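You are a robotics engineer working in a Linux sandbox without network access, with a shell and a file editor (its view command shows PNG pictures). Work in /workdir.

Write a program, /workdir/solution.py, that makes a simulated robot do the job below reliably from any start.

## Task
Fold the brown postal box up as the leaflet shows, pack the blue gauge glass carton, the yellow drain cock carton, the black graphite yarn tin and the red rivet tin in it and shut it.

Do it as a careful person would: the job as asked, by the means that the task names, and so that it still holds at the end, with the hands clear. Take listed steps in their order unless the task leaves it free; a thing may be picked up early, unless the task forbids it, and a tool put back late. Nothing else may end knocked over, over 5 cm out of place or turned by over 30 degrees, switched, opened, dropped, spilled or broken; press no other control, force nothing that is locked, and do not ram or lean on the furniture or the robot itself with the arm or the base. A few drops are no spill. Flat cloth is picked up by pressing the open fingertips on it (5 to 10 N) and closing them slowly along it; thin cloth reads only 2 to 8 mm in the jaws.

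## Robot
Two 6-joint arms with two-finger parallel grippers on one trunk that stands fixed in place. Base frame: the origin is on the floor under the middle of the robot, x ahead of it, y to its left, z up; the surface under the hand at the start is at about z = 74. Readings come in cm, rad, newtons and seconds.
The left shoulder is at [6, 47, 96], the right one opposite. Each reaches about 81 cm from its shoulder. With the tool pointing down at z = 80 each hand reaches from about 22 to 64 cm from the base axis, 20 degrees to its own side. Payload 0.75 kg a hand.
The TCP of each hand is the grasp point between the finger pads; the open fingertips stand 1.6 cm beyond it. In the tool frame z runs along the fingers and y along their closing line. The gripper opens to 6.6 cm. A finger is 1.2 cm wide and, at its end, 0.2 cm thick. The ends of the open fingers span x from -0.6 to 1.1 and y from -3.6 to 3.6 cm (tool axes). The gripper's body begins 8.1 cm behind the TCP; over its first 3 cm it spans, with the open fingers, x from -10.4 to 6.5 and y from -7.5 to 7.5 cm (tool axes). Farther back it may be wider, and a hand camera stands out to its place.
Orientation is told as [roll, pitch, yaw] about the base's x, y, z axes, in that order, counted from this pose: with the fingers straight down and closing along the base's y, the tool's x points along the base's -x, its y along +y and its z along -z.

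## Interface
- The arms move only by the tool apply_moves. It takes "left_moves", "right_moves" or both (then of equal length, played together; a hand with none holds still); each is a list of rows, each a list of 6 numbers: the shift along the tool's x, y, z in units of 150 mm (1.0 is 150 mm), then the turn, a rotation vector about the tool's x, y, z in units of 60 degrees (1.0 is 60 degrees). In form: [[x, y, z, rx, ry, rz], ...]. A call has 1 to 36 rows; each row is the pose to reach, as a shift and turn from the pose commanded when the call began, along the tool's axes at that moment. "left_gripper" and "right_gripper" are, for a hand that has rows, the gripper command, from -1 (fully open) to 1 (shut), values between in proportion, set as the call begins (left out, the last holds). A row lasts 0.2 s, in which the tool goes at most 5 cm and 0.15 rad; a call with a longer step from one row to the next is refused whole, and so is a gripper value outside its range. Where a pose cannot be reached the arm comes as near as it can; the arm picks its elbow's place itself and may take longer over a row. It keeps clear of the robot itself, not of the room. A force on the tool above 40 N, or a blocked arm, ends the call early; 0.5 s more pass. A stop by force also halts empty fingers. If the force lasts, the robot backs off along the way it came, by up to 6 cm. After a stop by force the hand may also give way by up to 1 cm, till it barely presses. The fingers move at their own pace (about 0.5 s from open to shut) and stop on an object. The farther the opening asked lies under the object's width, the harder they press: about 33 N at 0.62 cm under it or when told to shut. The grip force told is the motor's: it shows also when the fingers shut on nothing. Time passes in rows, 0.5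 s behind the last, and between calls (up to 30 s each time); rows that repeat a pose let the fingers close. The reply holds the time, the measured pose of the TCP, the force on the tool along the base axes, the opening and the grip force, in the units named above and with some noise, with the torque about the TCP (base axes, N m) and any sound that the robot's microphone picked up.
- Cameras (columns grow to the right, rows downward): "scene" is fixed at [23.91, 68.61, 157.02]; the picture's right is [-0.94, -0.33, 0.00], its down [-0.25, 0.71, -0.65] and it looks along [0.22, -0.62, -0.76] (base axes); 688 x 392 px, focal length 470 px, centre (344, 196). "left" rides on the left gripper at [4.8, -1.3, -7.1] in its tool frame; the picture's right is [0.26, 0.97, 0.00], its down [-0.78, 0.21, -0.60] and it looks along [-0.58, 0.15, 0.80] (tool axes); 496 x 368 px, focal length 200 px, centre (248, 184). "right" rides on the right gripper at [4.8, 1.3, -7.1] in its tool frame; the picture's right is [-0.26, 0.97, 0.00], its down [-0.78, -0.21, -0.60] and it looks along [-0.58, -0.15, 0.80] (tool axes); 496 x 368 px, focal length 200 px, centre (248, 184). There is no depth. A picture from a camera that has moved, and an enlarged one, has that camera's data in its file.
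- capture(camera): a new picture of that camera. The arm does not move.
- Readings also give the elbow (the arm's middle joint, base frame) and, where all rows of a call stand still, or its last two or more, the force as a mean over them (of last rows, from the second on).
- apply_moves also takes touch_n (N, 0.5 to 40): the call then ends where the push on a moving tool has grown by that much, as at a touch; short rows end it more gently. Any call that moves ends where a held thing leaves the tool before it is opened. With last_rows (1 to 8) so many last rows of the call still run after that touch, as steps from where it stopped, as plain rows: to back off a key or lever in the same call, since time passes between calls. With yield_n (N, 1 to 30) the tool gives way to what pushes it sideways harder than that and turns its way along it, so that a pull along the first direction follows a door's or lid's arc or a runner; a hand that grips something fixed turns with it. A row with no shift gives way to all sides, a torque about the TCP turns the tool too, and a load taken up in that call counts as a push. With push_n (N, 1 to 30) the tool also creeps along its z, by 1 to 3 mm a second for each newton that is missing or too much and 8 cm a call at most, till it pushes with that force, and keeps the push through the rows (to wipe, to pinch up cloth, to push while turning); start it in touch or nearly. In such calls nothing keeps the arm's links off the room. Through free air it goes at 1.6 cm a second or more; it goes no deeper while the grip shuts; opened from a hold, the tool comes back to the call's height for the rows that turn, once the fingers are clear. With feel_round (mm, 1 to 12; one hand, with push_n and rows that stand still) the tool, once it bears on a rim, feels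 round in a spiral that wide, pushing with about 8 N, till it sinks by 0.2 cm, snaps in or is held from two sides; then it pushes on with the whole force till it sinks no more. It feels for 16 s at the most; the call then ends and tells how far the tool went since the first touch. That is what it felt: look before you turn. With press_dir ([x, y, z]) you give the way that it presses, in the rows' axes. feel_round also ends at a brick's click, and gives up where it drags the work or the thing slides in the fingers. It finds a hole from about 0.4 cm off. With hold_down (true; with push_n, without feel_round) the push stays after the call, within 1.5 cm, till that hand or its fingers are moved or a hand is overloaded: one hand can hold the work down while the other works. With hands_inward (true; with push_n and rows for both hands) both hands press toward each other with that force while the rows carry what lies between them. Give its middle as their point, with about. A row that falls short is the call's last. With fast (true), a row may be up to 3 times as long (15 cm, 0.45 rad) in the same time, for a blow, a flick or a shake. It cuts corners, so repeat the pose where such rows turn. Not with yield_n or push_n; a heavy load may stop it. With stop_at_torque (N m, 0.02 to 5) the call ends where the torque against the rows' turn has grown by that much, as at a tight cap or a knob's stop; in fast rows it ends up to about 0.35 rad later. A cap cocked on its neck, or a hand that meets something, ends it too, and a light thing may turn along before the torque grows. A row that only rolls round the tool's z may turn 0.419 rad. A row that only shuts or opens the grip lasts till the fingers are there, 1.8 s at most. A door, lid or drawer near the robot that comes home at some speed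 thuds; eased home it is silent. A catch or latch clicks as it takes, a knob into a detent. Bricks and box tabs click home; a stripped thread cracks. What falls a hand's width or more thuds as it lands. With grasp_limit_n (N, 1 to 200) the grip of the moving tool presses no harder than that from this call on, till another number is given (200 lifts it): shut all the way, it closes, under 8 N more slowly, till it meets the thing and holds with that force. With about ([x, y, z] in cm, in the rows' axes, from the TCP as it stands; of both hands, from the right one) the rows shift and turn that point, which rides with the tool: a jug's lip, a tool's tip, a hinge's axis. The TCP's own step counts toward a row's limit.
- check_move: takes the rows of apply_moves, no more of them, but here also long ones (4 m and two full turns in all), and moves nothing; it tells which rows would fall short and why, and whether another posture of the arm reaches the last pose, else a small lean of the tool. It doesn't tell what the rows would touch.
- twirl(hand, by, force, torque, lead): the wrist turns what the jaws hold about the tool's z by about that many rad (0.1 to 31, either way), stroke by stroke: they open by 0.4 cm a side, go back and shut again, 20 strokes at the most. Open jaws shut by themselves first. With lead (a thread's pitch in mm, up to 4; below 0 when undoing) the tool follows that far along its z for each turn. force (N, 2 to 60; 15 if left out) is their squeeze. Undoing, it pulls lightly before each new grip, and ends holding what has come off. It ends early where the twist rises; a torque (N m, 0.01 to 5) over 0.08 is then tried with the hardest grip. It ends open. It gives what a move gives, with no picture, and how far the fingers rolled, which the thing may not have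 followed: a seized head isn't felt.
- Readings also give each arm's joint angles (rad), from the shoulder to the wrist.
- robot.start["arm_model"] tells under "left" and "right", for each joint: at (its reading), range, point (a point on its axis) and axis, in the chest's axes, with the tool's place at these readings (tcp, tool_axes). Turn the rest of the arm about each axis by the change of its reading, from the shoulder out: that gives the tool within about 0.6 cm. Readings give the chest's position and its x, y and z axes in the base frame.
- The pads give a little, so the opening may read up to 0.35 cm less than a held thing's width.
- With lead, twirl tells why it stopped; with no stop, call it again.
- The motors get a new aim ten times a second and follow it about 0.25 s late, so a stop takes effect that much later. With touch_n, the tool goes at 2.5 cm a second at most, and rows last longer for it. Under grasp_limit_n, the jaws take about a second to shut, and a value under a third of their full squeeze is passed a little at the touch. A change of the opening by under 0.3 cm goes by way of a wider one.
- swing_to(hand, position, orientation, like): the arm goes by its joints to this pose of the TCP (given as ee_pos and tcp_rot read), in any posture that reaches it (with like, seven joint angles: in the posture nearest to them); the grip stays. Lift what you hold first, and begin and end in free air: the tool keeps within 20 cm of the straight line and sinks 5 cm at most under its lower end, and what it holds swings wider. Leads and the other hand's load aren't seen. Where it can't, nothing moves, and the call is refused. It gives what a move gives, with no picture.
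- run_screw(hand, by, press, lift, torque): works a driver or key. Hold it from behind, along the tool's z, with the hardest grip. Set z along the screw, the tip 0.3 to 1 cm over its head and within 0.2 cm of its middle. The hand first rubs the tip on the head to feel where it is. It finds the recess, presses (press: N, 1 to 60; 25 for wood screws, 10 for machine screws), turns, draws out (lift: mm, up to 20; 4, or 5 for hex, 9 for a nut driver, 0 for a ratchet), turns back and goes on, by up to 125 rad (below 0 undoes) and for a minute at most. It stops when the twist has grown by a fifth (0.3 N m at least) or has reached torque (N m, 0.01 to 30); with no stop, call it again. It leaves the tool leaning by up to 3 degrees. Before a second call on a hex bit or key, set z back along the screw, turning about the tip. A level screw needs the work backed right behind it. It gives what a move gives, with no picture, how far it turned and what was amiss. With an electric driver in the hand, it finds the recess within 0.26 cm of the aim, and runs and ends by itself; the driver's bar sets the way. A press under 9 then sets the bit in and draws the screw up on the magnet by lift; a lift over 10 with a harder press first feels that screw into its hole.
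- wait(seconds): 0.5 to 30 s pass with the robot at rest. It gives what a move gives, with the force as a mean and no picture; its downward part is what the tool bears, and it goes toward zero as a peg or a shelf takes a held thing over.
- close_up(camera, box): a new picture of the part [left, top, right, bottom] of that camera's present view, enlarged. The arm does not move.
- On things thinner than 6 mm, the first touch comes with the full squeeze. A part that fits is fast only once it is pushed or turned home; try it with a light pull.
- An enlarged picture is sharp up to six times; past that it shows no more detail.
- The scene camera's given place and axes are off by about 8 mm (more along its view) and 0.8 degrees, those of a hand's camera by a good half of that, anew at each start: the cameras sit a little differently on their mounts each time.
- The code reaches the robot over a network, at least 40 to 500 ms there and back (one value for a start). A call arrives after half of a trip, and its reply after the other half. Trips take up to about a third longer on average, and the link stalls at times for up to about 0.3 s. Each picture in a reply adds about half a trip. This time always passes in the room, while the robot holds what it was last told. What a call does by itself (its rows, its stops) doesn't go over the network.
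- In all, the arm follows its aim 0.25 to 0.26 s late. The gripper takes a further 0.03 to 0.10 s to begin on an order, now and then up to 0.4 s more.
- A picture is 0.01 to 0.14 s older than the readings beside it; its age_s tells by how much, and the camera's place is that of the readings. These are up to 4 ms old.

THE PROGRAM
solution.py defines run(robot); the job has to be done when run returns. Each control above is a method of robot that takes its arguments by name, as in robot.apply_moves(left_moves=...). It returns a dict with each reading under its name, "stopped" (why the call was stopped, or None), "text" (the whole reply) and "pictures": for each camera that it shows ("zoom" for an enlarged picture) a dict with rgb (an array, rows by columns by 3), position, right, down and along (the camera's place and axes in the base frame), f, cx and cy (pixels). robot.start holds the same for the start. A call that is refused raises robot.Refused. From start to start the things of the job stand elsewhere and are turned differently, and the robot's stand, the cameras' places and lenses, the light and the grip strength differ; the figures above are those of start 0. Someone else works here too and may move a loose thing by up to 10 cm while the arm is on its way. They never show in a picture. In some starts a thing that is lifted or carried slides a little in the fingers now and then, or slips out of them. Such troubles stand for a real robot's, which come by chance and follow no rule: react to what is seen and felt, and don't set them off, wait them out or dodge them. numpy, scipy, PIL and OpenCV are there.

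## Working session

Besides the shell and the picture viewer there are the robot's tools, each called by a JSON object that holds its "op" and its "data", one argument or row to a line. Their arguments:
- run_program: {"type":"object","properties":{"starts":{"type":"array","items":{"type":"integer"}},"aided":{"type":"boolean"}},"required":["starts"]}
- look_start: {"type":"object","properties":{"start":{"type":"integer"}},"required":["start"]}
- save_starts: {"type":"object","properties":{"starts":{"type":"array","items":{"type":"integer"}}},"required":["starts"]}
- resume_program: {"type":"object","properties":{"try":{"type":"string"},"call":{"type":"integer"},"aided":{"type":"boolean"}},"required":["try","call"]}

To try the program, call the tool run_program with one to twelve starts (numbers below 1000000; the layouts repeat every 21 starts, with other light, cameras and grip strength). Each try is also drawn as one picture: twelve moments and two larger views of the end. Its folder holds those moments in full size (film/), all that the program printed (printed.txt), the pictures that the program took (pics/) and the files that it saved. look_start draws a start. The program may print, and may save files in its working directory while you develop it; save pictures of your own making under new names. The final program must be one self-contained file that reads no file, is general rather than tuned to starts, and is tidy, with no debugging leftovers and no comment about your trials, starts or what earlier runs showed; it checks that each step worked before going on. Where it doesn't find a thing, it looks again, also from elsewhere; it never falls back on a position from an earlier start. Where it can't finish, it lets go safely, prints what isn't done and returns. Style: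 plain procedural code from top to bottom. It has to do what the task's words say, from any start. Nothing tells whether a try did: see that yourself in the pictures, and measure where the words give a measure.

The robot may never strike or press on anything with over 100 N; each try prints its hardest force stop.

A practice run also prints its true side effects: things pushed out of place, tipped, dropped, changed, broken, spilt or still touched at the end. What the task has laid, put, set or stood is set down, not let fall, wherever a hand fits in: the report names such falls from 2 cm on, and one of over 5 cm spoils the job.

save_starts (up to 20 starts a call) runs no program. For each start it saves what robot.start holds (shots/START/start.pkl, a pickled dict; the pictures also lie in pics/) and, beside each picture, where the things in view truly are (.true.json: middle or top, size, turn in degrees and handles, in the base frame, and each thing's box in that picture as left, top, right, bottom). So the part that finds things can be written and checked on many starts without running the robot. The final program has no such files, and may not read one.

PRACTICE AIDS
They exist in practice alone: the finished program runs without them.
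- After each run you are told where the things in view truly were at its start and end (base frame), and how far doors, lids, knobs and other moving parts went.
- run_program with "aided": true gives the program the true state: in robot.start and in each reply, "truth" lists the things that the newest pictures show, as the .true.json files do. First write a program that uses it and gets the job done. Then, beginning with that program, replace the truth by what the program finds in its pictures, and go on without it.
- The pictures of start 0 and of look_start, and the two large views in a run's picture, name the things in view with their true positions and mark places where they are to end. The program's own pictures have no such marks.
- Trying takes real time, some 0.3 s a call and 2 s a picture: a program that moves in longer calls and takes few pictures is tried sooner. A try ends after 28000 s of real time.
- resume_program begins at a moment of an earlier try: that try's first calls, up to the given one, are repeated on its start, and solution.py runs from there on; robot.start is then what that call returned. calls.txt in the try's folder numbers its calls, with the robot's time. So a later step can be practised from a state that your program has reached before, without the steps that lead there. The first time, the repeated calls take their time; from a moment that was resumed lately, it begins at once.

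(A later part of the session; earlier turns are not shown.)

View /tmp/m.png

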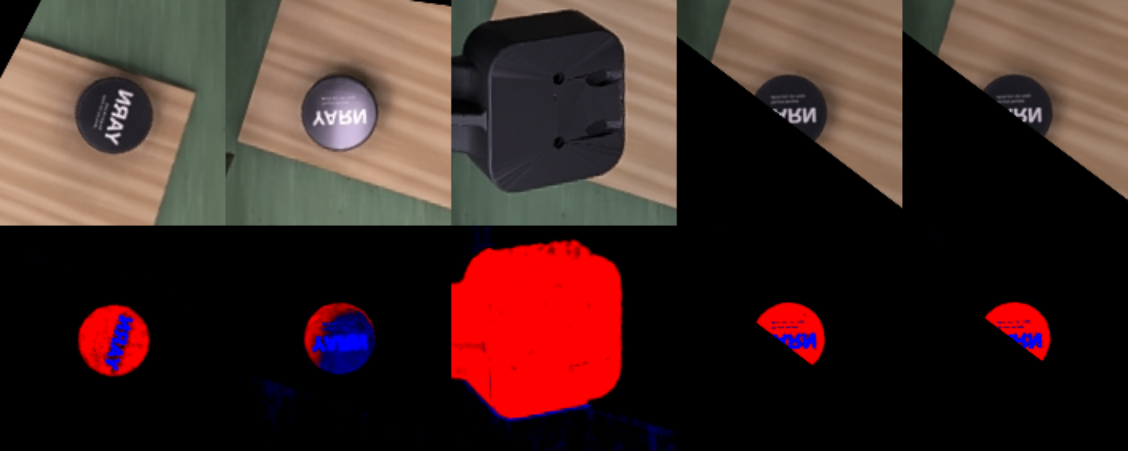

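```bash
cd /workdir; wc -l dev/v3/*.py; cat dev/mk3.sh; cat dev/v3/a_model.py
```

```text
  188 dev/v3/a_model.py
  252 dev/v3/b_arms.py
  333 dev/v3/c_vision.py
  569 dev/v3/d_steps.py
    0 dev/v3/e.py
  212 dev/v3/e_pack.py
   15 dev/v3/off.py
    8 dev/v3/reloc.py
   16 dev/v3/show.py
  101 dev/v3/y_dev.py
 1694 total
#!/bin/sh
cd /workdir/dev/v3; cat a_model.py b_arms.py c_vision.py d_steps.py e_pack.py y_dev.py ${1:-e.py} > /workdir/solution.py; python3 -m py_compile /workdir/solution.py
import cv2
import numpy as np
from scipy.spatial.transform import Rotation

HANDS = ('left', 'right')
OTHER = {'left': 'right', 'right': 'left'}
SHOULDER = {'left': np.array([6.0, 47.0, 96.0]), 'right': np.array([6.0, -47.0, 96.0])}
X, Y, Z = np.eye(3)
TOOL_DOWN = np.diag([-1.0, 1.0, -1.0])
BENCH = 74.0
BOARD = 75.0
BOARD_EDGE = 5.0  # the board with the things lies to the right of this y
CARD = 0.3


def mirrored(points):
    return [(u, -v) for u, v in points]


def both_halves(points):
    return points + mirrored(points)[::-1]


# The blank, flat, in cm: u runs from the front wall to the lid and v to the left.
# name: (parent, point on the crease, way from the crease to the free edge, outline)
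SIDE = [(-7.4, 10.16), (-7.4, 14.95), (7.35, 14.95), (7.35, 10.16)]
FRONT_EAR = [(-7.33, 14.79), (-11.35, 14.79), (-13.3, 13.85), (-13.3, 10.47), (-7.33, 10.47)]
BACK_EAR = [(7.33, 14.74), (10.85, 14.74), (12.85, 13.72), (12.85, 10.45), (7.33, 10.45)]
WING = [(13.1, 9.72), (13.25, 10.43), (13.75, 11.23), (14.65, 12.05), (16.0, 12.88), (17.5, 13.61),
        (24.5, 13.61), (26.0, 9.72)]
INNER_WALL = [(-13.14, 9.9), (-17.8, 9.64), (-17.8, 7.35), (-18.3, 7.1), (-18.3, 4.25), (-17.8, 4.0)]
PANELS = {
    'base': (None, (0, 0), (1, 0), both_halves([(-7.66, 10.16), (7.66, 10.16)])),
    'left side': ('base', (0, 10.16), (0, 1), SIDE),
    'right side': ('base', (0, -10.16), (0, -1), mirrored(SIDE)),
    'left front ear': ('left side', (-7.33, 12.6), (-1, 0), FRONT_EAR),
    'right front ear': ('right side', (-7.33, -12.6), (-1, 0), mirrored(FRONT_EAR)),
    'left back ear': ('left side', (7.33, 12.6), (1, 0), BACK_EAR),
    'right back ear': ('right side', (7.33, -12.6), (1, 0), mirrored(BACK_EAR)),
    'front wall': ('base', (-7.66, 0), (-1, 0), both_halves([(-7.66, 10.25), (-12.47, 10.3)])),
    'wall top': ('front wall', (-12.47, 0), (-1, 0), both_halves([(-12.47, 9.9), (-13.14, 9.9)])),
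    'inner wall': ('wall top', (-13.14, 0), (-1, 0), both_halves(INNER_WALL)),
    'back wall': ('base', (7.66, 0), (1, 0), both_halves([(7.66, 10.14), (12.47, 10.12)])),
    'lid': ('back wall', (12.47, 0), (1, 0), both_halves([(12.47, 9.72), (26.72, 9.72)])),
    'left lid wing': ('lid', (20.5, 9.72), (0, 1), WING),
    'right lid wing': ('lid', (20.5, -9.72), (0, -1), mirrored(WING)),
    'tuck flap': ('lid', (26.72, 0), (1, 0), both_halves([(26.72, 9.15), (30.63, 7.97)])),
}

# The back wall, lid and tuck flap: shut, or sprung back from part of the way there.
LID_STANDS = (90, 90, 90), (46, 37, 62), (42, 15, 62), (32, 0, 62)

# name: (length, width, and the place u, v in the box). All are 2 cm tall; the tins are round.
ITEMS = {
    'yellow drain cock carton': (5.8, 3.8, 0.2, 5.9),
    'blue gauge glass carton': (7.4, 3.2, 0.2, -6.0),
    'red rivet tin': (4.2, 4.2, 3.2, -0.2),
    'black graphite yarn tin': (4.8, 4.8, -2.5, -0.2),
}

# How far off the readings may be: a camera's shift (cm) and turn (rad), an arm's shift and joint offsets.
HAND_SPREAD = np.array([0.4, 0.4, 0.6] + [0.008] * 3 + [0.6] * 3 + [0.008, 0.012, 0.001, 0.012, 0.05, 0.05, 0.05])
ERROR_SPREAD = {'left': HAND_SPREAD, 'right': HAND_SPREAD, 'scene': np.array([0.8, 0.8, 1.3] + [0.014] * 3)}

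# How far a joint trails its command (rad), and per cm of lever: the friction under load, and the sag.
FRICTION = np.array([2, 0, 0, 0, 3, 3, 3]) * 1e-3
LOAD_FRICTION = np.array([0, 0.25, 0, 0.25, 0, 0, 0]) * 1e-3
SAG = np.array([0, 0.34, 0, 0.25, 0, 0, 0]) * 1e-3

state = {'aim': {}, 'trim': {hand: np.zeros(3) for hand in HANDS}, 'pressing': {}, 'heard': ''}

# What is known of the box: x, y and yaw of its floor, its tilt forward, and each flap's angle, in degrees.
BOX = {'x': 40.0, 'y': 22.0, 'yaw': 0.0, 'tilt': 0.0, **{name: 0.0 for name in list(PANELS)[1:]}}


class Failed(Exception):
    """A step that could not be done."""


# ---------------------------------------------------------------- geometry

def unit(v):
    v = np.asarray(v, float)
    return v / np.linalg.norm(v)


def rotation(vector):
    return cv2.Rodrigues(np.asarray(vector, float))[0]


def turn(axis, degrees):
    return rotation(unit(axis) * np.radians(degrees))


def rotation_vector(R):
    return Rotation.from_matrix(R).as_rotvec()


def sin(degrees):
    return np.sin(np.radians(degrees))


def cos(degrees):
    return np.cos(np.radians(degrees))


def level(azimuth):
    return np.array([cos(azimuth), sin(azimuth), 0.0])


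def leaning(way, lean):
    return sin(lean) * way - cos(lean) * Z


def axes(z, x):
    """Tool axes with the fingers along z and the hand camera on the side of x."""
    z = unit(z)
    x = unit(x - z * (x @ z))
    return np.column_stack([x, np.cross(z, x), z])


def tip_pose(tip, R, y=0.0):
    """The TCP pose that puts a fingertip (y cm off the middle) at tip."""
    return np.asarray(tip, float) - R @ np.array([0.25, y, 1.6]), R


def swung(pose, point, axis, degrees):
    Q = turn(axis, degrees)
    return point + Q @ (pose[0] - point), Q @ pose[1]


def shifted(pose, shift):
    return pose[0] + shift, pose[1]


def steps(start, end, size):
    return np.linspace(start, end, int(np.ceil(abs(end - start) / size)) + 1)[1:]


def box_axes(box):
    """Middle of the box's floor on the bench, and the ways to its back and to its left."""
    return (np.array([box['x'], box['y'], BENCH]), np.array([cos(box['yaw']), sin(box['yaw']), 0]),
            np.array([-sin(box['yaw']), cos(box['yaw']), 0]))


def box_point(box, u, v, w=0.0):
    origin, U, V = box_axes(box)
    return origin + u * U + v * V + w * Z


def in_box(point):
    """A point's u and v in the box."""
    origin, U, V = box_axes(BOX)
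    return np.array([(point - origin) @ U, (point - origin) @ V])


def moved(box, shift, yaw=0.0):
    return {**box, 'x': box['x'] + shift[0], 'y': box['y'] + shift[1], 'yaw': box['yaw'] + yaw}


def panel_frames(box):
    """For each panel (R, t): the point (u, v, 0) of the flat blank lies at R (u, v, 0) + t."""
    frames = {}
    for name, (parent, point, way, _) in PANELS.items():
        if parent is None:
            Q, foot = turn(box_axes(box)[2], -box['tilt']), box_point(box, -7.8, 0)
            frames[name] = Q @ turn(Z, box['yaw']), foot + Q @ (box_point(box, 0, 0, CARD / 2) - foot)
        else:
            R, t = frames[parent]
            point = np.array([*point, 0.0])
            Q = rotation(np.radians(box[name]) * np.array([way[1], -way[0], 0]))
            frames[name] = R @ Q, t + R @ (point - Q @ point)
    return frames


def on_panel(box, name, u, v, w=0.0):
    R, t = panel_frames(box)[name]
    return R @ [u, v, w] + t


def crease(box, name):
    """A flap's crease: its middle, the way to the free edge when unfolded, the parent's inner normal
    and the axis about which the flap folds."""
    parent, point, way, _ = PANELS[name]
    R, t = panel_frames(box)[parent]
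    out, normal = R @ np.array([*way, 0.0]), R[:, 2]
    return R @ np.array([*point, 0.0]) + t, out, normal, np.cross(out, normal)
```

```bash
cd /workdir; cat dev/v3/b_arms.py
```

```text
# ---------------------------------------------------------------- the arms
# Poses are (position, axes) as they truly are. The readings are off by the errors in state['errors'],
# which calibrate() measures: for each camera its shift and turn, and for a hand also its arm's shift
# and the offsets of its joints.

def chain(hand, angles):
    """The TCP's pose at these joint angles, and each joint's place and axis."""
    model = state['arms'][hand]
    R, t, points, ways = np.eye(3), state['chest'], [], []
    for point, axis, at, angle in zip(model['point'], model['axis'], model['at'], angles):
        points.append(R @ point + t)
        ways.append(R @ axis)
        Q = rotation(axis * (angle - at))
        R, t = R @ Q, t + R @ (point - Q @ point)
    return R @ model['tcp'] + t, R @ model['tool_axes'].T, np.array(points), np.array(ways)


def arm_error(hand, angles, errors):
    """(Q, t): what is read at p lies truly at Q p + t."""
    p0, R0 = chain(hand, angles)[:2]
    p1, R1 = chain(hand, angles + errors[9:])[:2]
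    Q = R1 @ R0.T
    return Q, p1 + errors[6:9] - Q @ p0


def joints_for(hand, pose, angles):
    """The joint readings that come nearest to a pose, starting from angles, and whether they reach it."""
    errors, (low, high) = state['errors'][hand], state['arms'][hand]['range'].T
    for _ in range(50):
        p, R, points, ways = chain(hand, angles + errors[9:])
        miss = np.r_[(pose[0] - p - errors[6:9]) / 20, rotation_vector(pose[1] @ R.T)]
        if np.linalg.norm(miss) < 2e-3:
            return angles, True
        J = np.hstack([np.cross(ways, p - points) / 20, ways]).T
        change = J.T @ np.linalg.solve(J @ J.T + 1e-3 * np.eye(6), miss)
        angles = np.clip(angles + change * min(1, 0.3 / np.abs(change).max()), low * 0.98, high * 0.98)
    return angles, False


def between(start, end, count):
    """So many poses at even steps, the last of them the end."""
    w = rotation_vector(start[1].T @ end[1])
    return [(start[0] + (end[0] - start[0]) * share, start[1] @ rotation(w * share))
            for share in np.arange(1, count + 1) / count]


def along(poses, step, angle):
    """The poses, with as many between them as keep each step and turn this small."""
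    path = poses[:1]
    for start, end in zip(poses, poses[1:]):
        size = max(np.linalg.norm(end[0] - start[0]) / step, np.linalg.norm(rotation_vector(start[1].T @ end[1])) / angle)
        path += between(start, end, max(1, int(np.ceil(size - 1e-6))))
    return path


def posture_for(hand, poses):
    """The joint readings at the first pose from which the arm follows the rest best, and whether it can."""
    way = poses[0][0] - SHOULDER[hand]
    waist = np.arctan2(way[1], way[0]) * state['arms'][hand]['axis'][0, 2]
    choices = []
    for forearm, roll in ((0, 0), (0, -2), (0, 2), (1.5, -2), (1.5, 1), (-1.5, 2), (-1.5, -1)):
        first = angles = joints_for(hand, poses[0], np.array([waist, 0.4, 0, 1.7, forearm, 1.0, roll]))[0]
        misses = 0
        for pose in along(poses, 6, 0.4):
            angles, reached = joints_for(hand, pose, angles)
            misses += not reached
        choices.append((misses, abs(first[4]), list(first)))
        if misses == 0 and abs(first[4]) < 1.6:
            break
    misses, _, first = min(choices)
    return np.array(first), misses == 0


def as_read(hand, pose, angles):
    Q, t = arm_error(hand, angles, state['errors'][hand])
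    return Q.T @ (pose[0] - t), Q.T @ pose[1]


def joints(hand):
    return np.array(state['reading'][hand + '_joint angles'])


def measured(hand):
    reading = state['reading']
    Q, t = arm_error(hand, joints(hand), state['errors'][hand])
    R = Rotation.from_euler('xyz', reading[hand + '_tcp_rot']).as_matrix() @ TOOL_DOWN
    return Q @ reading[hand + '_ee_pos'] + t, Q @ R


def fingertip(hand, y=0.0):
    p, R = measured(hand)
    return p + R @ [0.25, y, 1.6]


def opening(hand):
    return state['reading'][hand + '_gripper_width']


def note(reply):
    state['reading'] = reply
    state['heard'] += ' '.join(line for line in reply['text'].splitlines() if line.startswith('heard'))
    dev_note(reply)  #DEV
    return reply['stopped'] or ('out of reach' if 'out of reach' in reply['text'] else None)


def command_for(hand, pose, angles, drift):
    """The command that brings the soft joints to this pose: it leads each joint by its friction, the way it
    has been moving (drift, -1 to 1), and lifts shoulder and elbow by their sag."""
    p0, R0, points, ways = chain(hand, angles)
    lever = np.cross(ways, p0 - points)[:, 2]
    p1, R1 = chain(hand, angles + (FRICTION + LOAD_FRICTION * np.abs(lever)) * drift + SAG * lever)[:2]
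    p, R = as_read(hand, pose, angles)
    return p + p1 - p0 + state['trim'][hand], R1 @ R0.T @ R


def take_up(hand):
    """After a stop the hand is commanded to where it stands."""
    pose = measured(hand)
    state['aim'][hand] = {'command': as_read(hand, pose, joints(hand)), 'drift': np.zeros(7)}
    state[hand] = pose


def aims_along(hand, path):
    aims, drift, angles = [], state['aim'][hand]['drift'], joints_for(hand, state[hand], joints(hand))[0]
    for pose in path:
        last, (angles, reached) = angles, joints_for(hand, pose, angles)
        drift = np.clip(drift + np.clip((angles - last) * 100, -1, 1), -1, 1)
        aims.append({'pose': pose, 'command': command_for(hand, pose, angles, drift), 'drift': drift})
        dev_row(hand, pose, angles, reached)  #DEV
    return aims


def play(paths, **options):
    """Take each hand through its poses, one a row. Returns why the arms were stopped, or None."""
    aims = {hand: aims_along(hand, path) for hand, path in paths.items()}
    for first in range(0, max(map(len, paths.values())), 36):
        for hand in paths:
            (p0, R0), part = state['aim'][hand]['command'], aims[hand][first:first + 36]
            options[hand + '_moves'] = [np.r_[R0.T @ (p - p0) / 15, rotation_vector(R0.T @ R) * 3 / np.pi].tolist()
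                                        for p, R in (aim['command'] for aim in part)]
            state[hand], state['aim'][hand] = part[-1]['pose'], part[-1]
        stopped = note(state['robot'].apply_moves(**options))
        for hand in paths:
            goal = state[hand]  #DEV
            if stopped:
                take_up(hand)
            dev_moved(hand, goal, options)  #DEV
        if stopped:
            return stopped
    return None


def move(hand, poses, step=3.5, width=None, hold=0, angle=0.115, other=None, **options):
    """Take a hand through the poses in straight lines, and the other hand to its pose if one is given."""
    paths = {hand: along([state[hand]] + ([poses] if isinstance(poses, tuple) else poses), step, angle)[1:]}
    if other is not None:
        count = max(len(paths[hand]), len(along([state[OTHER[hand]], other], step, angle)) - 1)
        paths = {hand: between(state[hand], poses, count), OTHER[hand]: between(state[OTHER[hand]], other, count)}
    if width is not None:
        options[hand + '_gripper'] = float(np.clip(1 - width / 3.3, -1, 1))
    return play({hand: path + path[-1:] * hold for hand, path in paths.items()}, **options)


def swing(hand, pose, then=()):
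    """Go by the joints to a pose in free air, in a posture that suits the poses to come."""
    angles, fine = posture_for(hand, [pose, *then])
    if not fine: log('  !! no posture', hand, pose[0])  #DEV
    drift, state['trim'][hand] = np.clip((angles - joints(hand)) * 50, -1, 1), np.zeros(3)
    p, R = command_for(hand, pose, angles, drift)
    orientation = Rotation.from_matrix(R @ TOOL_DOWN).as_euler('xyz')
    note(state['robot'].swing_to(hand=hand, position=p.tolist(), orientation=orientation.tolist(), like=angles.tolist()))
    state[hand], state['aim'][hand], state['pressing'][hand] = pose, {'command': (p, R), 'drift': drift}, False
    dev_moved(hand, pose, {})  #DEV


def grip(hand, width, rows=4):
    move(hand, state[hand], width=width, hold=rows - 1)


def push(hand, way, force, rows, path=None, **options):
    """Creep along way till the hand pushes with that force, and keep that up along the path."""
    way, state['pressing'][hand] = as_read(hand, state[hand], joints(hand))[1].T @ way, True
    return move(hand, path or state[hand], hold=rows, push_n=force, press_dir=way.tolist(), **options)


def bear_down(hand, force, rows, **options):
    """Press straight down. The command creeps the way that the arm gives, or the hand would slide outward."""
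    p, _, points, ways = chain(hand, joints(hand))
    motions = np.cross(ways, p - points)
    return push(hand, -unit((SAG * motions[:, 2]) @ motions), force, rows, **options)


def trim(hand):
    """The hand stands in free air: from now on aim off by as much as it misses its place."""
    state['trim'][hand] = np.clip(state['trim'][hand] + state[hand][0] - measured(hand)[0], -2.5, 2.5)


def lean_for(hand, tip, way, least=0.0, reach=56.5):
    """The least lean of the fingers toward way, in degrees, with which the wrist is within reach."""
    for lean in np.arange(least, 66, 1.0):
        wrist = tip - 21.6 * (sin(lean) * way - cos(lean) * Z)
        if np.linalg.norm(wrist - SHOULDER[hand]) < reach:
            break
    return lean


def go(hand, poses, **options):
    stopped = move(hand, poses, **options)
    if stopped:
        raise Failed(f'the {hand} hand was stopped: {stopped}')


def shove(hand, pose, **options):
    """Go to a pose with card between the jaws that is not meant to stay there."""
    for _ in range(3):
        if 'left the tool' not in (move(hand, pose, **options) or ''):
            break


def let_go(hand, rise):
    """Lift a pressing hand off; its command has crept some way under the surface."""
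    move(hand, shifted(state[hand], rise * Z), step=2.5)
    swing(hand, measured(hand))


def release(hand, width, back=7.0):
    if state['pressing'].get(hand):
        swing(hand, measured(hand))
    grip(hand, width, 3)
    move(hand, shifted(state[hand], -back * state[hand][1][:, 2]), step=2)


def park(hand):
    """Take a hand out of the way of the work and of the scene camera."""
    x, y, _ = state['scene place']
    right = [20.0, -24.0, 108.0] if x > 12 and y < 0 else [32.0, -30.0, 98.0]
    pose = np.array([22.0, 30.0, 108.0] if hand == 'left' else right), TOOL_DOWN
    if np.linalg.norm(state[hand][0] - pose[0]) > 0.1:
        swing(hand, pose)


def clear_hands():
    """Let go of the card, draw back along the fingers and park."""
    for hand in HANDS:
        if state['pressing'].get(hand) and opening(hand) < 0.1:
            let_go(hand, 14)
        elif measured(hand)[0][2] < BENCH + 22:
            release(hand, max(opening(hand), 3.0), 8)
            move(hand, shifted(state[hand], 8 * Z))
        park(hand)
```

```bash
cd /workdir; cat dev/v3/c_vision.py
```

```text
# ---------------------------------------------------------------- seeing

def view_of(camera, picture):
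    """A picture with its maps of what looks like card and what like the bench. The board has the card's
    colour, so on its half of the bench that colour is no evidence of the box."""
    red, green, blue = cv2.split(np.asarray(picture['rgb'], np.float32))
    warm = (red - green) / (red + green + 30)
    yellow = (green - blue) / (green + blue + 30)
    view = {'camera': camera, 'f': picture['f'], 'centre': np.array([picture['cx'], picture['cy']]),
            'read': (np.array(picture['position']), np.column_stack([picture[k] for k in ('right', 'down', 'along')])),
            'angles': joints(camera) if camera in HANDS else None, 'rgb': picture['rgb'], 'red': red,
            'card': ramp(warm, 0.02, 0.07) * ramp(warm, 0.27, 0.22) * ramp(red, 35, 55) * ramp(yellow, 0, 0.03),
            'bench': ramp(warm, -0.02, -0.07)}
    view = placed(view, state['errors'][camera])
    rows, columns = np.indices(red.shape)
    rays = np.dstack([columns - picture['cx'], rows - picture['cy'], np.full(red.shape, picture['f'])]) @ view['axes'].T
    beside_board = (view['eye'][1] - BOARD_EDGE) * -rays[..., 2] > (view['eye'][2] - BOARD) * -rays[..., 1]
    return {**view, 'evidence': np.float32(view['card'] * beside_board - view['bench'])}


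def ramp(values, zero, one):
    return np.clip((values - zero) / (one - zero), 0, 1)


def placed(view, errors):
    """The view with its camera where these errors put it."""
    eye, C = view['read']
    eye, C = eye + C @ errors[:3], C @ rotation(errors[3:6])
    if len(errors) > 6:
        Q, t = arm_error(view['camera'], view['angles'], errors)
        eye, C = Q @ eye + t, Q @ C
    return {**view, 'eye': eye, 'axes': C}


def look(camera):
    reply = state['robot'].capture(camera=camera)
    dev_look(camera, reply)  #DEV
    return view_of(camera, reply['pictures'][camera])


def look_closely(points):
    """An enlarged picture of these points from the scene camera."""
    view = placed(state['scene'], state['errors']['scene'])
    pixels, size = project(view, points), 2 * view['centre']
    corners = np.r_[np.clip(pixels.min(axis=0), 0, size - 60), np.clip(pixels.max(axis=0), 60, size)]
    reply = state['robot'].close_up(camera='scene', box=corners.astype(int).tolist())
    dev_look('scene', reply)  #DEV
    return view_of('scene', reply['pictures']['zoom'])


def project(view, points):
    seen = (points - view['eye']) @ view['axes']
    return view['centre'] + view['f'] * seen[..., :2] / np.maximum(seen[..., 2:], 1.0)


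def sample(image, pixels):
    pixels = np.clip(pixels - 0.5, -5, 3000).astype(np.float32)
    values = cv2.remap(image, pixels[..., 0], pixels[..., 1], cv2.INTER_LINEAR)
    return values.reshape(pixels.shape[:-1])


def edge_samples():
    """Points along the panels' outlines: the panel's number, the point and the way out of the panel;
    and a map of the flat blank that holds the panels' numbers."""
    samples, chart = [], np.full((700, 1100), -1, np.int16)
    for number, (_, _, _, corners) in enumerate(PANELS.values()):
        corners = np.array(corners, np.float32)
        cv2.fillPoly(chart, [np.round(corners * 20 + (400, 350)).astype(np.int32)], number)
        sense = np.sign(cv2.contourArea(corners, True))
        for a, b in zip(corners, np.roll(corners, -1, axis=0)):
            length = np.linalg.norm(b - a)
            way = (b - a) / length
            samples += [[number, *(a + way * d), 0, sense * way[1], -sense * way[0], 0]
                        for d in np.arange(0.4, length - 0.35, 0.8)]
    samples = np.array(samples)
    return samples[:, 0].astype(int), samples[:, 1:4], samples[:, 4:], chart


EDGE_PANEL, EDGE_POINT, EDGE_WAY, CHART = edge_samples()


def first_hit(frames, eye, points):
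    """How far along the ray from the eye to each point (1 is the point) the box is met first."""
    nearest = np.full(len(points), np.inf)
    for number, (R, t) in enumerate(frames.values()):
        start, ways = (eye - t) @ R, (points - eye) @ R
        share = -start[2] / (ways[:, 2] + 1e-9)
        cell = np.clip((start[:2] + share[:, None] * ways[:, :2]) * 20 + (400.5, 350.5), 0, (1099, 699)).astype(int)
        hit = (CHART[cell[:, 1], cell[:, 0]] == number) & (share > 0)
        nearest[hit] = np.minimum(nearest[hit], share[hit])
    return nearest


def edges_of(box, eye):
    """The edge samples on the panels' faces toward the eye, their ways out, and the faces' normals."""
    frames = panel_frames(box)
    R, t = (np.array(part)[EDGE_PANEL] for part in zip(*frames.values()))
    points = np.einsum('nij,nj->ni', R, EDGE_POINT) + t
    normals = R[:, :, 2] * np.sign(np.sum((eye - points) * R[:, :, 2], axis=1))[:, None]
    return points + normals * CARD / 2, np.einsum('nij,nj->ni', R, EDGE_WAY), normals, frames


def silhouette(box, view):
    """The edge samples that have card on one side and none on the other: their numbers, pixels,
    ways out in the picture, and the width of the dark cut edge there."""
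    points, ways, normals, frames = edges_of(box, view['eye'])
    along = np.cross(normals, ways)
    sight = points - view['eye']
    out = np.cross(along, sight)
    out *= (np.sign(np.sum(out * ways, axis=1)) / np.linalg.norm(out, axis=1))[:, None]
    keep = sight @ view['axes'][:, 2] > 4
    keep &= np.sum(out * ways, axis=1) > 0.25
    for distance in (0.35, 0.8):
        keep &= np.isinf(first_hit(frames, view['eye'], points + distance * out))
    pixels = project(view, points)
    tangent = project(view, points + 0.1 * along) - pixels
    across = tangent[:, ::-1] * (1, -1) / (np.linalg.norm(tangent, axis=1, keepdims=True) + 1e-9)
    across *= np.sign(np.sum(across * (project(view, points + 0.1 * out) - pixels), axis=1))[:, None]
    cut = np.maximum(0, np.sum(across * (project(view, points - CARD * normals) - pixels), axis=1))
    return np.flatnonzero(keep), pixels[keep], across[keep], cut[keep]


def match_edges(box, view, reach):
    """Search across the box's outline for the step from card to bench: sample numbers, pixels, ways across."""
    numbers, pixels, across, cut = silhouette(box, view)
    if len(numbers) == 0:
        return numbers, pixels, across
    offsets, way = np.arange(-reach, reach + 0.1, 0.5), across[:, None]
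    lines = pixels[:, None] + offsets[:, None] * way
    drop = sample(view['red'], lines - way) - sample(view['red'], lines + way)
    score = sample(view['card'], lines - 2 * way) * sample(view['bench'], lines + (2.5 + cut[:, None, None]) * way)
    score *= np.maximum(drop, 0) * (1 - 0.3 * (offsets / reach) ** 2)
    near = np.abs(offsets - offsets[score.argmax(axis=1), None]) <= 1.5
    weights = np.maximum(drop, 1e-3) ** 4 * near
    found = score.max(axis=1) > 6
    pixels = pixels + (weights @ offsets / weights.sum(axis=1))[:, None] * across
    return numbers[found], pixels[found], across[found]


def edge_misses(box, view, matches):
    numbers, pixels, across = matches
    return np.sum((project(view, edges_of(box, view['eye'])[0][numbers]) - pixels) * across, axis=1)


def fit(misses, start, spread, scale=1.0, prior=None, rounds=4):
    """Robust least squares: misses (pixels) to zero, the unknowns near prior by about their spread."""
    x, prior = np.array(start, float), start if prior is None else prior
    for _ in range(rounds):
        r = misses(x)
        J = np.column_stack([(misses(x + change) - r) * 1e3 for change in np.diag(spread) * 1e-3])
        weights = 1 / (1 + (r / scale) ** 2) / scale ** 2 / 2
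        x -= spread * np.linalg.solve(J.T @ (J * weights[:, None]) + np.eye(len(x)),
                                      J.T @ (weights * r) + (x - prior) / spread)
    return x


def with_values(box, names, values):
    return {**box, **dict(zip(names, map(float, values)))}


def search_place(box, views, distance, degrees):
    """The place within this distance and turn at which the box's outline fits the views best."""
    shifts = np.arange(-distance, distance + 0.01, 0.75)
    shifts = np.stack(np.meshgrid(shifts, shifts, [0.0]), axis=-1).reshape(-1, 1, 3)
    best = (-1, box)
    for yaw in box['yaw'] + np.arange(-degrees, degrees + 0.01, 2.5):
        turned, score = {**box, 'yaw': yaw}, np.zeros(len(shifts))
        for view in views:
            numbers = silhouette(turned, view)[0][::2]
            if len(numbers):
                points, ways = (part[numbers] for part in edges_of(turned, view['eye'])[:2])
                score += np.sum(sample(view['card'], project(view, points - 0.7 * ways + shifts))
                                * sample(view['bench'], project(view, points + 0.9 * ways + shifts)), axis=1)
        if score.max() > best[0]:
            best = score.max(), moved(turned, shifts[score.argmax(), 0])
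    return best[1]


def refine(box, views, flaps=(), reaches=(1.5, 0.7, 0.4)):
    """Fit the box's place, and the angles of these flaps, to the edges in the views.
    Returns the box and the number of edge points that agree."""
    names = ['x', 'y', 'yaw', *flaps]
    first, spread = np.array([box[name] for name in names]), np.array([2.0, 2.0, 5.0] + [12.0] * len(flaps))
    for reach in reaches:
        pixels = [max(3, reach * view['f'] / np.linalg.norm(box_point(box, 0, 0) - view['eye'])) for view in views]
        matches = [match_edges(box, view, size) for view, size in zip(views, pixels)]

        def misses(values):
            guess = with_values(box, names, values)
            return np.concatenate([edge_misses(guess, view, match) for view, match in zip(views, matches)])

        values = fit(misses, [box[name] for name in names], spread, 2.5 * reach, first, rounds=3)
        box = with_values(box, names, values)
    return box, int(np.sum(np.abs(misses(values)) < 1.5))


def agreement(box, views):
    """How many points of the box's outline the views bear out, and how many they speak against."""
    good = bad = 0.0
    for view in views:
        _, pixels, across, cut = silhouette(box, view)
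        if len(pixels):
            gap = 0.45 * view['f'] / np.linalg.norm(box_point(box, 0, 0) - view['eye']) * across
            inside, outside = (pixels - gap)[None], (pixels + gap + cut[:, None] * across)[None]
            good += np.sum(sample(view['card'], inside) * sample(view['bench'], outside))
            bad += np.sum(sample(view['bench'], inside) + np.maximum(sample(view['evidence'], outside), 0))
    return good, bad


def covered(box, views):
    """How many square cm of card the box covers in the views, less what it covers of bare bench."""
    outlines = [np.array([R @ [u, v, w] + t for u, v in PANELS[name][3]])
                for name, (R, t) in panel_frames(box).items() for w in (-CARD / 2, CARD / 2)]
    total = 0.0
    for view in views:
        mask = np.zeros(view['card'].shape, np.uint8)
        for outline in outlines:
            cv2.fillPoly(mask, [np.int32(np.clip(project(view, outline) - 0.5, -3000, 3000) * 8)], 1, shift=3)
        size = np.linalg.norm(box_point(box, 0, 0) - view['eye']) / view['f']
        total += cv2.mean(view['evidence'], mask)[0] * cv2.countNonZero(mask) * size ** 2
    return total


def search_flaps(box, views, flaps):
    """Each flap at the angle that fits the views best; where they tell little it stays as expected."""
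    if 'lid' in flaps:
        guesses = [with_values(box, ('back wall', 'lid', 'tuck flap'), angles) for angles in LID_STANDS]
        box = max(guesses, key=lambda guess: covered(guess, views))
    for name in flaps:
        for fine in (False, True):
            angles = box[name] + np.arange(-4, 5, 2) if fine else np.r_[BOX[name], -18:103:8]
            scores = [covered({**box, name: angle}, views) - 0.45 * min(abs(angle - BOX[name]), 20) for angle in angles]
            box = {**box, name: float(angles[np.argmax(scores)])}
    return box


def fit_box(views, flaps, distance, degrees):
    """The box's place, within this distance and turn, and the angles of these flaps."""
    box = search_flaps(search_place(BOX, views, distance, degrees), views, flaps)
    box = search_flaps(refine(box, views, flaps)[0], views, flaps)
    return refine(box, views, reaches=(0.5,))[0]


def align_view(box, view):
    """Match a picture of an uncalibrated camera to the flat blank."""
    shifts = np.arange(-50, 51, 2.5)
    shifts = np.stack(np.meshgrid(shifts, shifts), axis=-1).reshape(-1, 1, 2)
    best = (-1, np.zeros(6))
    for roll in np.radians([-7, -3.5, 0, 3.5, 7]):
        _, pixels, across, _ = silhouette(box, placed(view, np.array([0, 0, 0, 0, 0, roll])))
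        score = np.sum(sample(view['card'], pixels - 3 * across + shifts)
                       * sample(view['bench'], pixels + 4 * across + shifts), axis=1)
        if score.max() > best[0]:
            right, down = shifts[score.argmax(), 0] / view['f'] / 1.2
            best = score.max(), np.array([0, 0, 0, down, -right, roll])
    errors = best[1]
    for reach in (14, 8, 4, 3):
        matches = match_edges(box, placed(view, errors), reach)
        errors = fit(lambda x: edge_misses(box, placed(view, x), matches), errors,
                     np.array([1.5, 1.5, 1.5, 0.06, 0.06, 0.06]), reach / 4, np.zeros(6))
    return matches


def fit_errors(box, views):
    """Find the errors of cameras and arms, and the flat blank's place, from these views of it.
    Returns the box and, for each view, how many edge points agree."""
    cameras = sorted({view['camera'] for view in views})
    ends = np.cumsum([3] + [len(ERROR_SPREAD[camera]) for camera in cameras])
    spread = np.concatenate([[3, 3, 4]] + [ERROR_SPREAD[camera] for camera in cameras])

    def unpack(x):
        errors = dict(zip(cameras, np.split(x, ends)[1:]))
        return with_values(box, ('x', 'y', 'yaw'), x), errors, [placed(view, errors[view['camera']]) for view in views]

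    def misses(x):
        guess, _, seen = unpack(x)
        return [edge_misses(guess, view, match) for view, match in zip(seen, matches)]

    matches = [align_view(box, view) for view in views]
    x = first = np.r_[box['x'], box['y'], box['yaw'], np.zeros(ends[-1] - 3)]
    for scale in (12, 3, 1):
        x = fit(lambda x: np.concatenate(misses(x)), x, spread, scale, first, rounds=2)
        if scale < 12:
            guess, errors, seen = unpack(x)
            matches = [match_edges(guess, view, 4) for view in seen]
    state['errors'].update(errors)
    return guess, [int(np.sum(np.abs(part) < 1.2)) for part in misses(x)]


def from_above(view, image, middle, half, yaw=0.0):
    """The square of the level plane about middle, as this picture shows it, at ten pixels to the cm."""
    ticks = np.arange(-half * 10, half * 10 + 1) / 10
    return sample(image, project(view, middle + ticks[None, :, None] * level(yaw) + ticks[:, None, None] * level(yaw + 90)))


def item_maps(view, name):
    """Maps of what has the item's colour, and of what is white like a label."""
    red, green, blue = cv2.split(cv2.GaussianBlur(np.asarray(view['rgb'], np.float32), (0, 0), 0.7))
    warm, yellow = (red - green) / (red + green + 30), (green - blue) / (green + blue + 30)
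    light = green / np.average(green, weights=view['bench'] + 1e-4)
    grey = ramp(warm, 0.06, 0.03) * ramp(warm, -0.08, -0.05) * ramp(yellow, 0.07, 0.04)
    colours = {'blue': ramp(yellow, -0.07, -0.14) * ramp(warm, -0.04, -0.1),
               'yellow': ramp(yellow, 0.17, 0.26) * ramp(warm, -0.03, 0) * ramp(warm, 0.22, 0.16),
               'red': ramp(warm, 0.18, 0.3),
               'black': ramp(light, 0.95, 0.75) * ramp(warm, 0.06, 0.03) * ramp(yellow, 0.04, 0.01) * ramp(yellow, -0.17, -0.12)}
    return colours[name.split()[0]], grey * ramp(light, 0.8, 1.05) * ramp(yellow, -0.12, -0.08)


def item_bands(name, yaw):
    """Masks for the item's top at ten pixels to the cm: its inside, its rim, and a band round it."""
    length, width = ITEMS[name][:2]
    y, x = np.mgrid[-48:49, -48:49] / 10
    u, v = x * cos(yaw) + y * sin(yaw), y * cos(yaw) - x * sin(yaw)
    beyond = np.hypot(u, v) - width / 2 if length == width else np.maximum(abs(u) - length / 2, abs(v) - width / 2)
    bands = beyond < -0.45, (beyond >= -0.45) & (beyond < 0), (beyond >= 0) & (beyond < 0.7)
    return [np.float32(band / band.sum()) for band in bands]


def match_item(name, view, near, distance):
    """Search about near, a point on the surface that the item stands on: how well the best place fits
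    (up to 1), that place, and the item's turn."""
    colour, white = (from_above(view, image, near + 1.8 * Z, distance + 5) for image in item_maps(view, name))
    whole = cv2.morphologyEx(np.maximum(colour, white), cv2.MORPH_CLOSE, np.ones((4, 4), np.uint8))
    best = (0, near, 90.0)
    for yaw in range(0, 180, 5) if 'carton' in name else [90]:
        inside, rim, outside = item_bands(name, yaw)
        score = (cv2.filter2D(whole, -1, (inside + rim) / 2 - outside) - 0.5 * (1 - cv2.filter2D(colour, -1, rim)))[50:-50, 50:-50]
        _, top, _, (column, row) = cv2.minMaxLoc(score)
        if top > best[0]:
            best = top, near + (column / 10 - distance, row / 10 - distance, 0), float(yaw)
    return best
```

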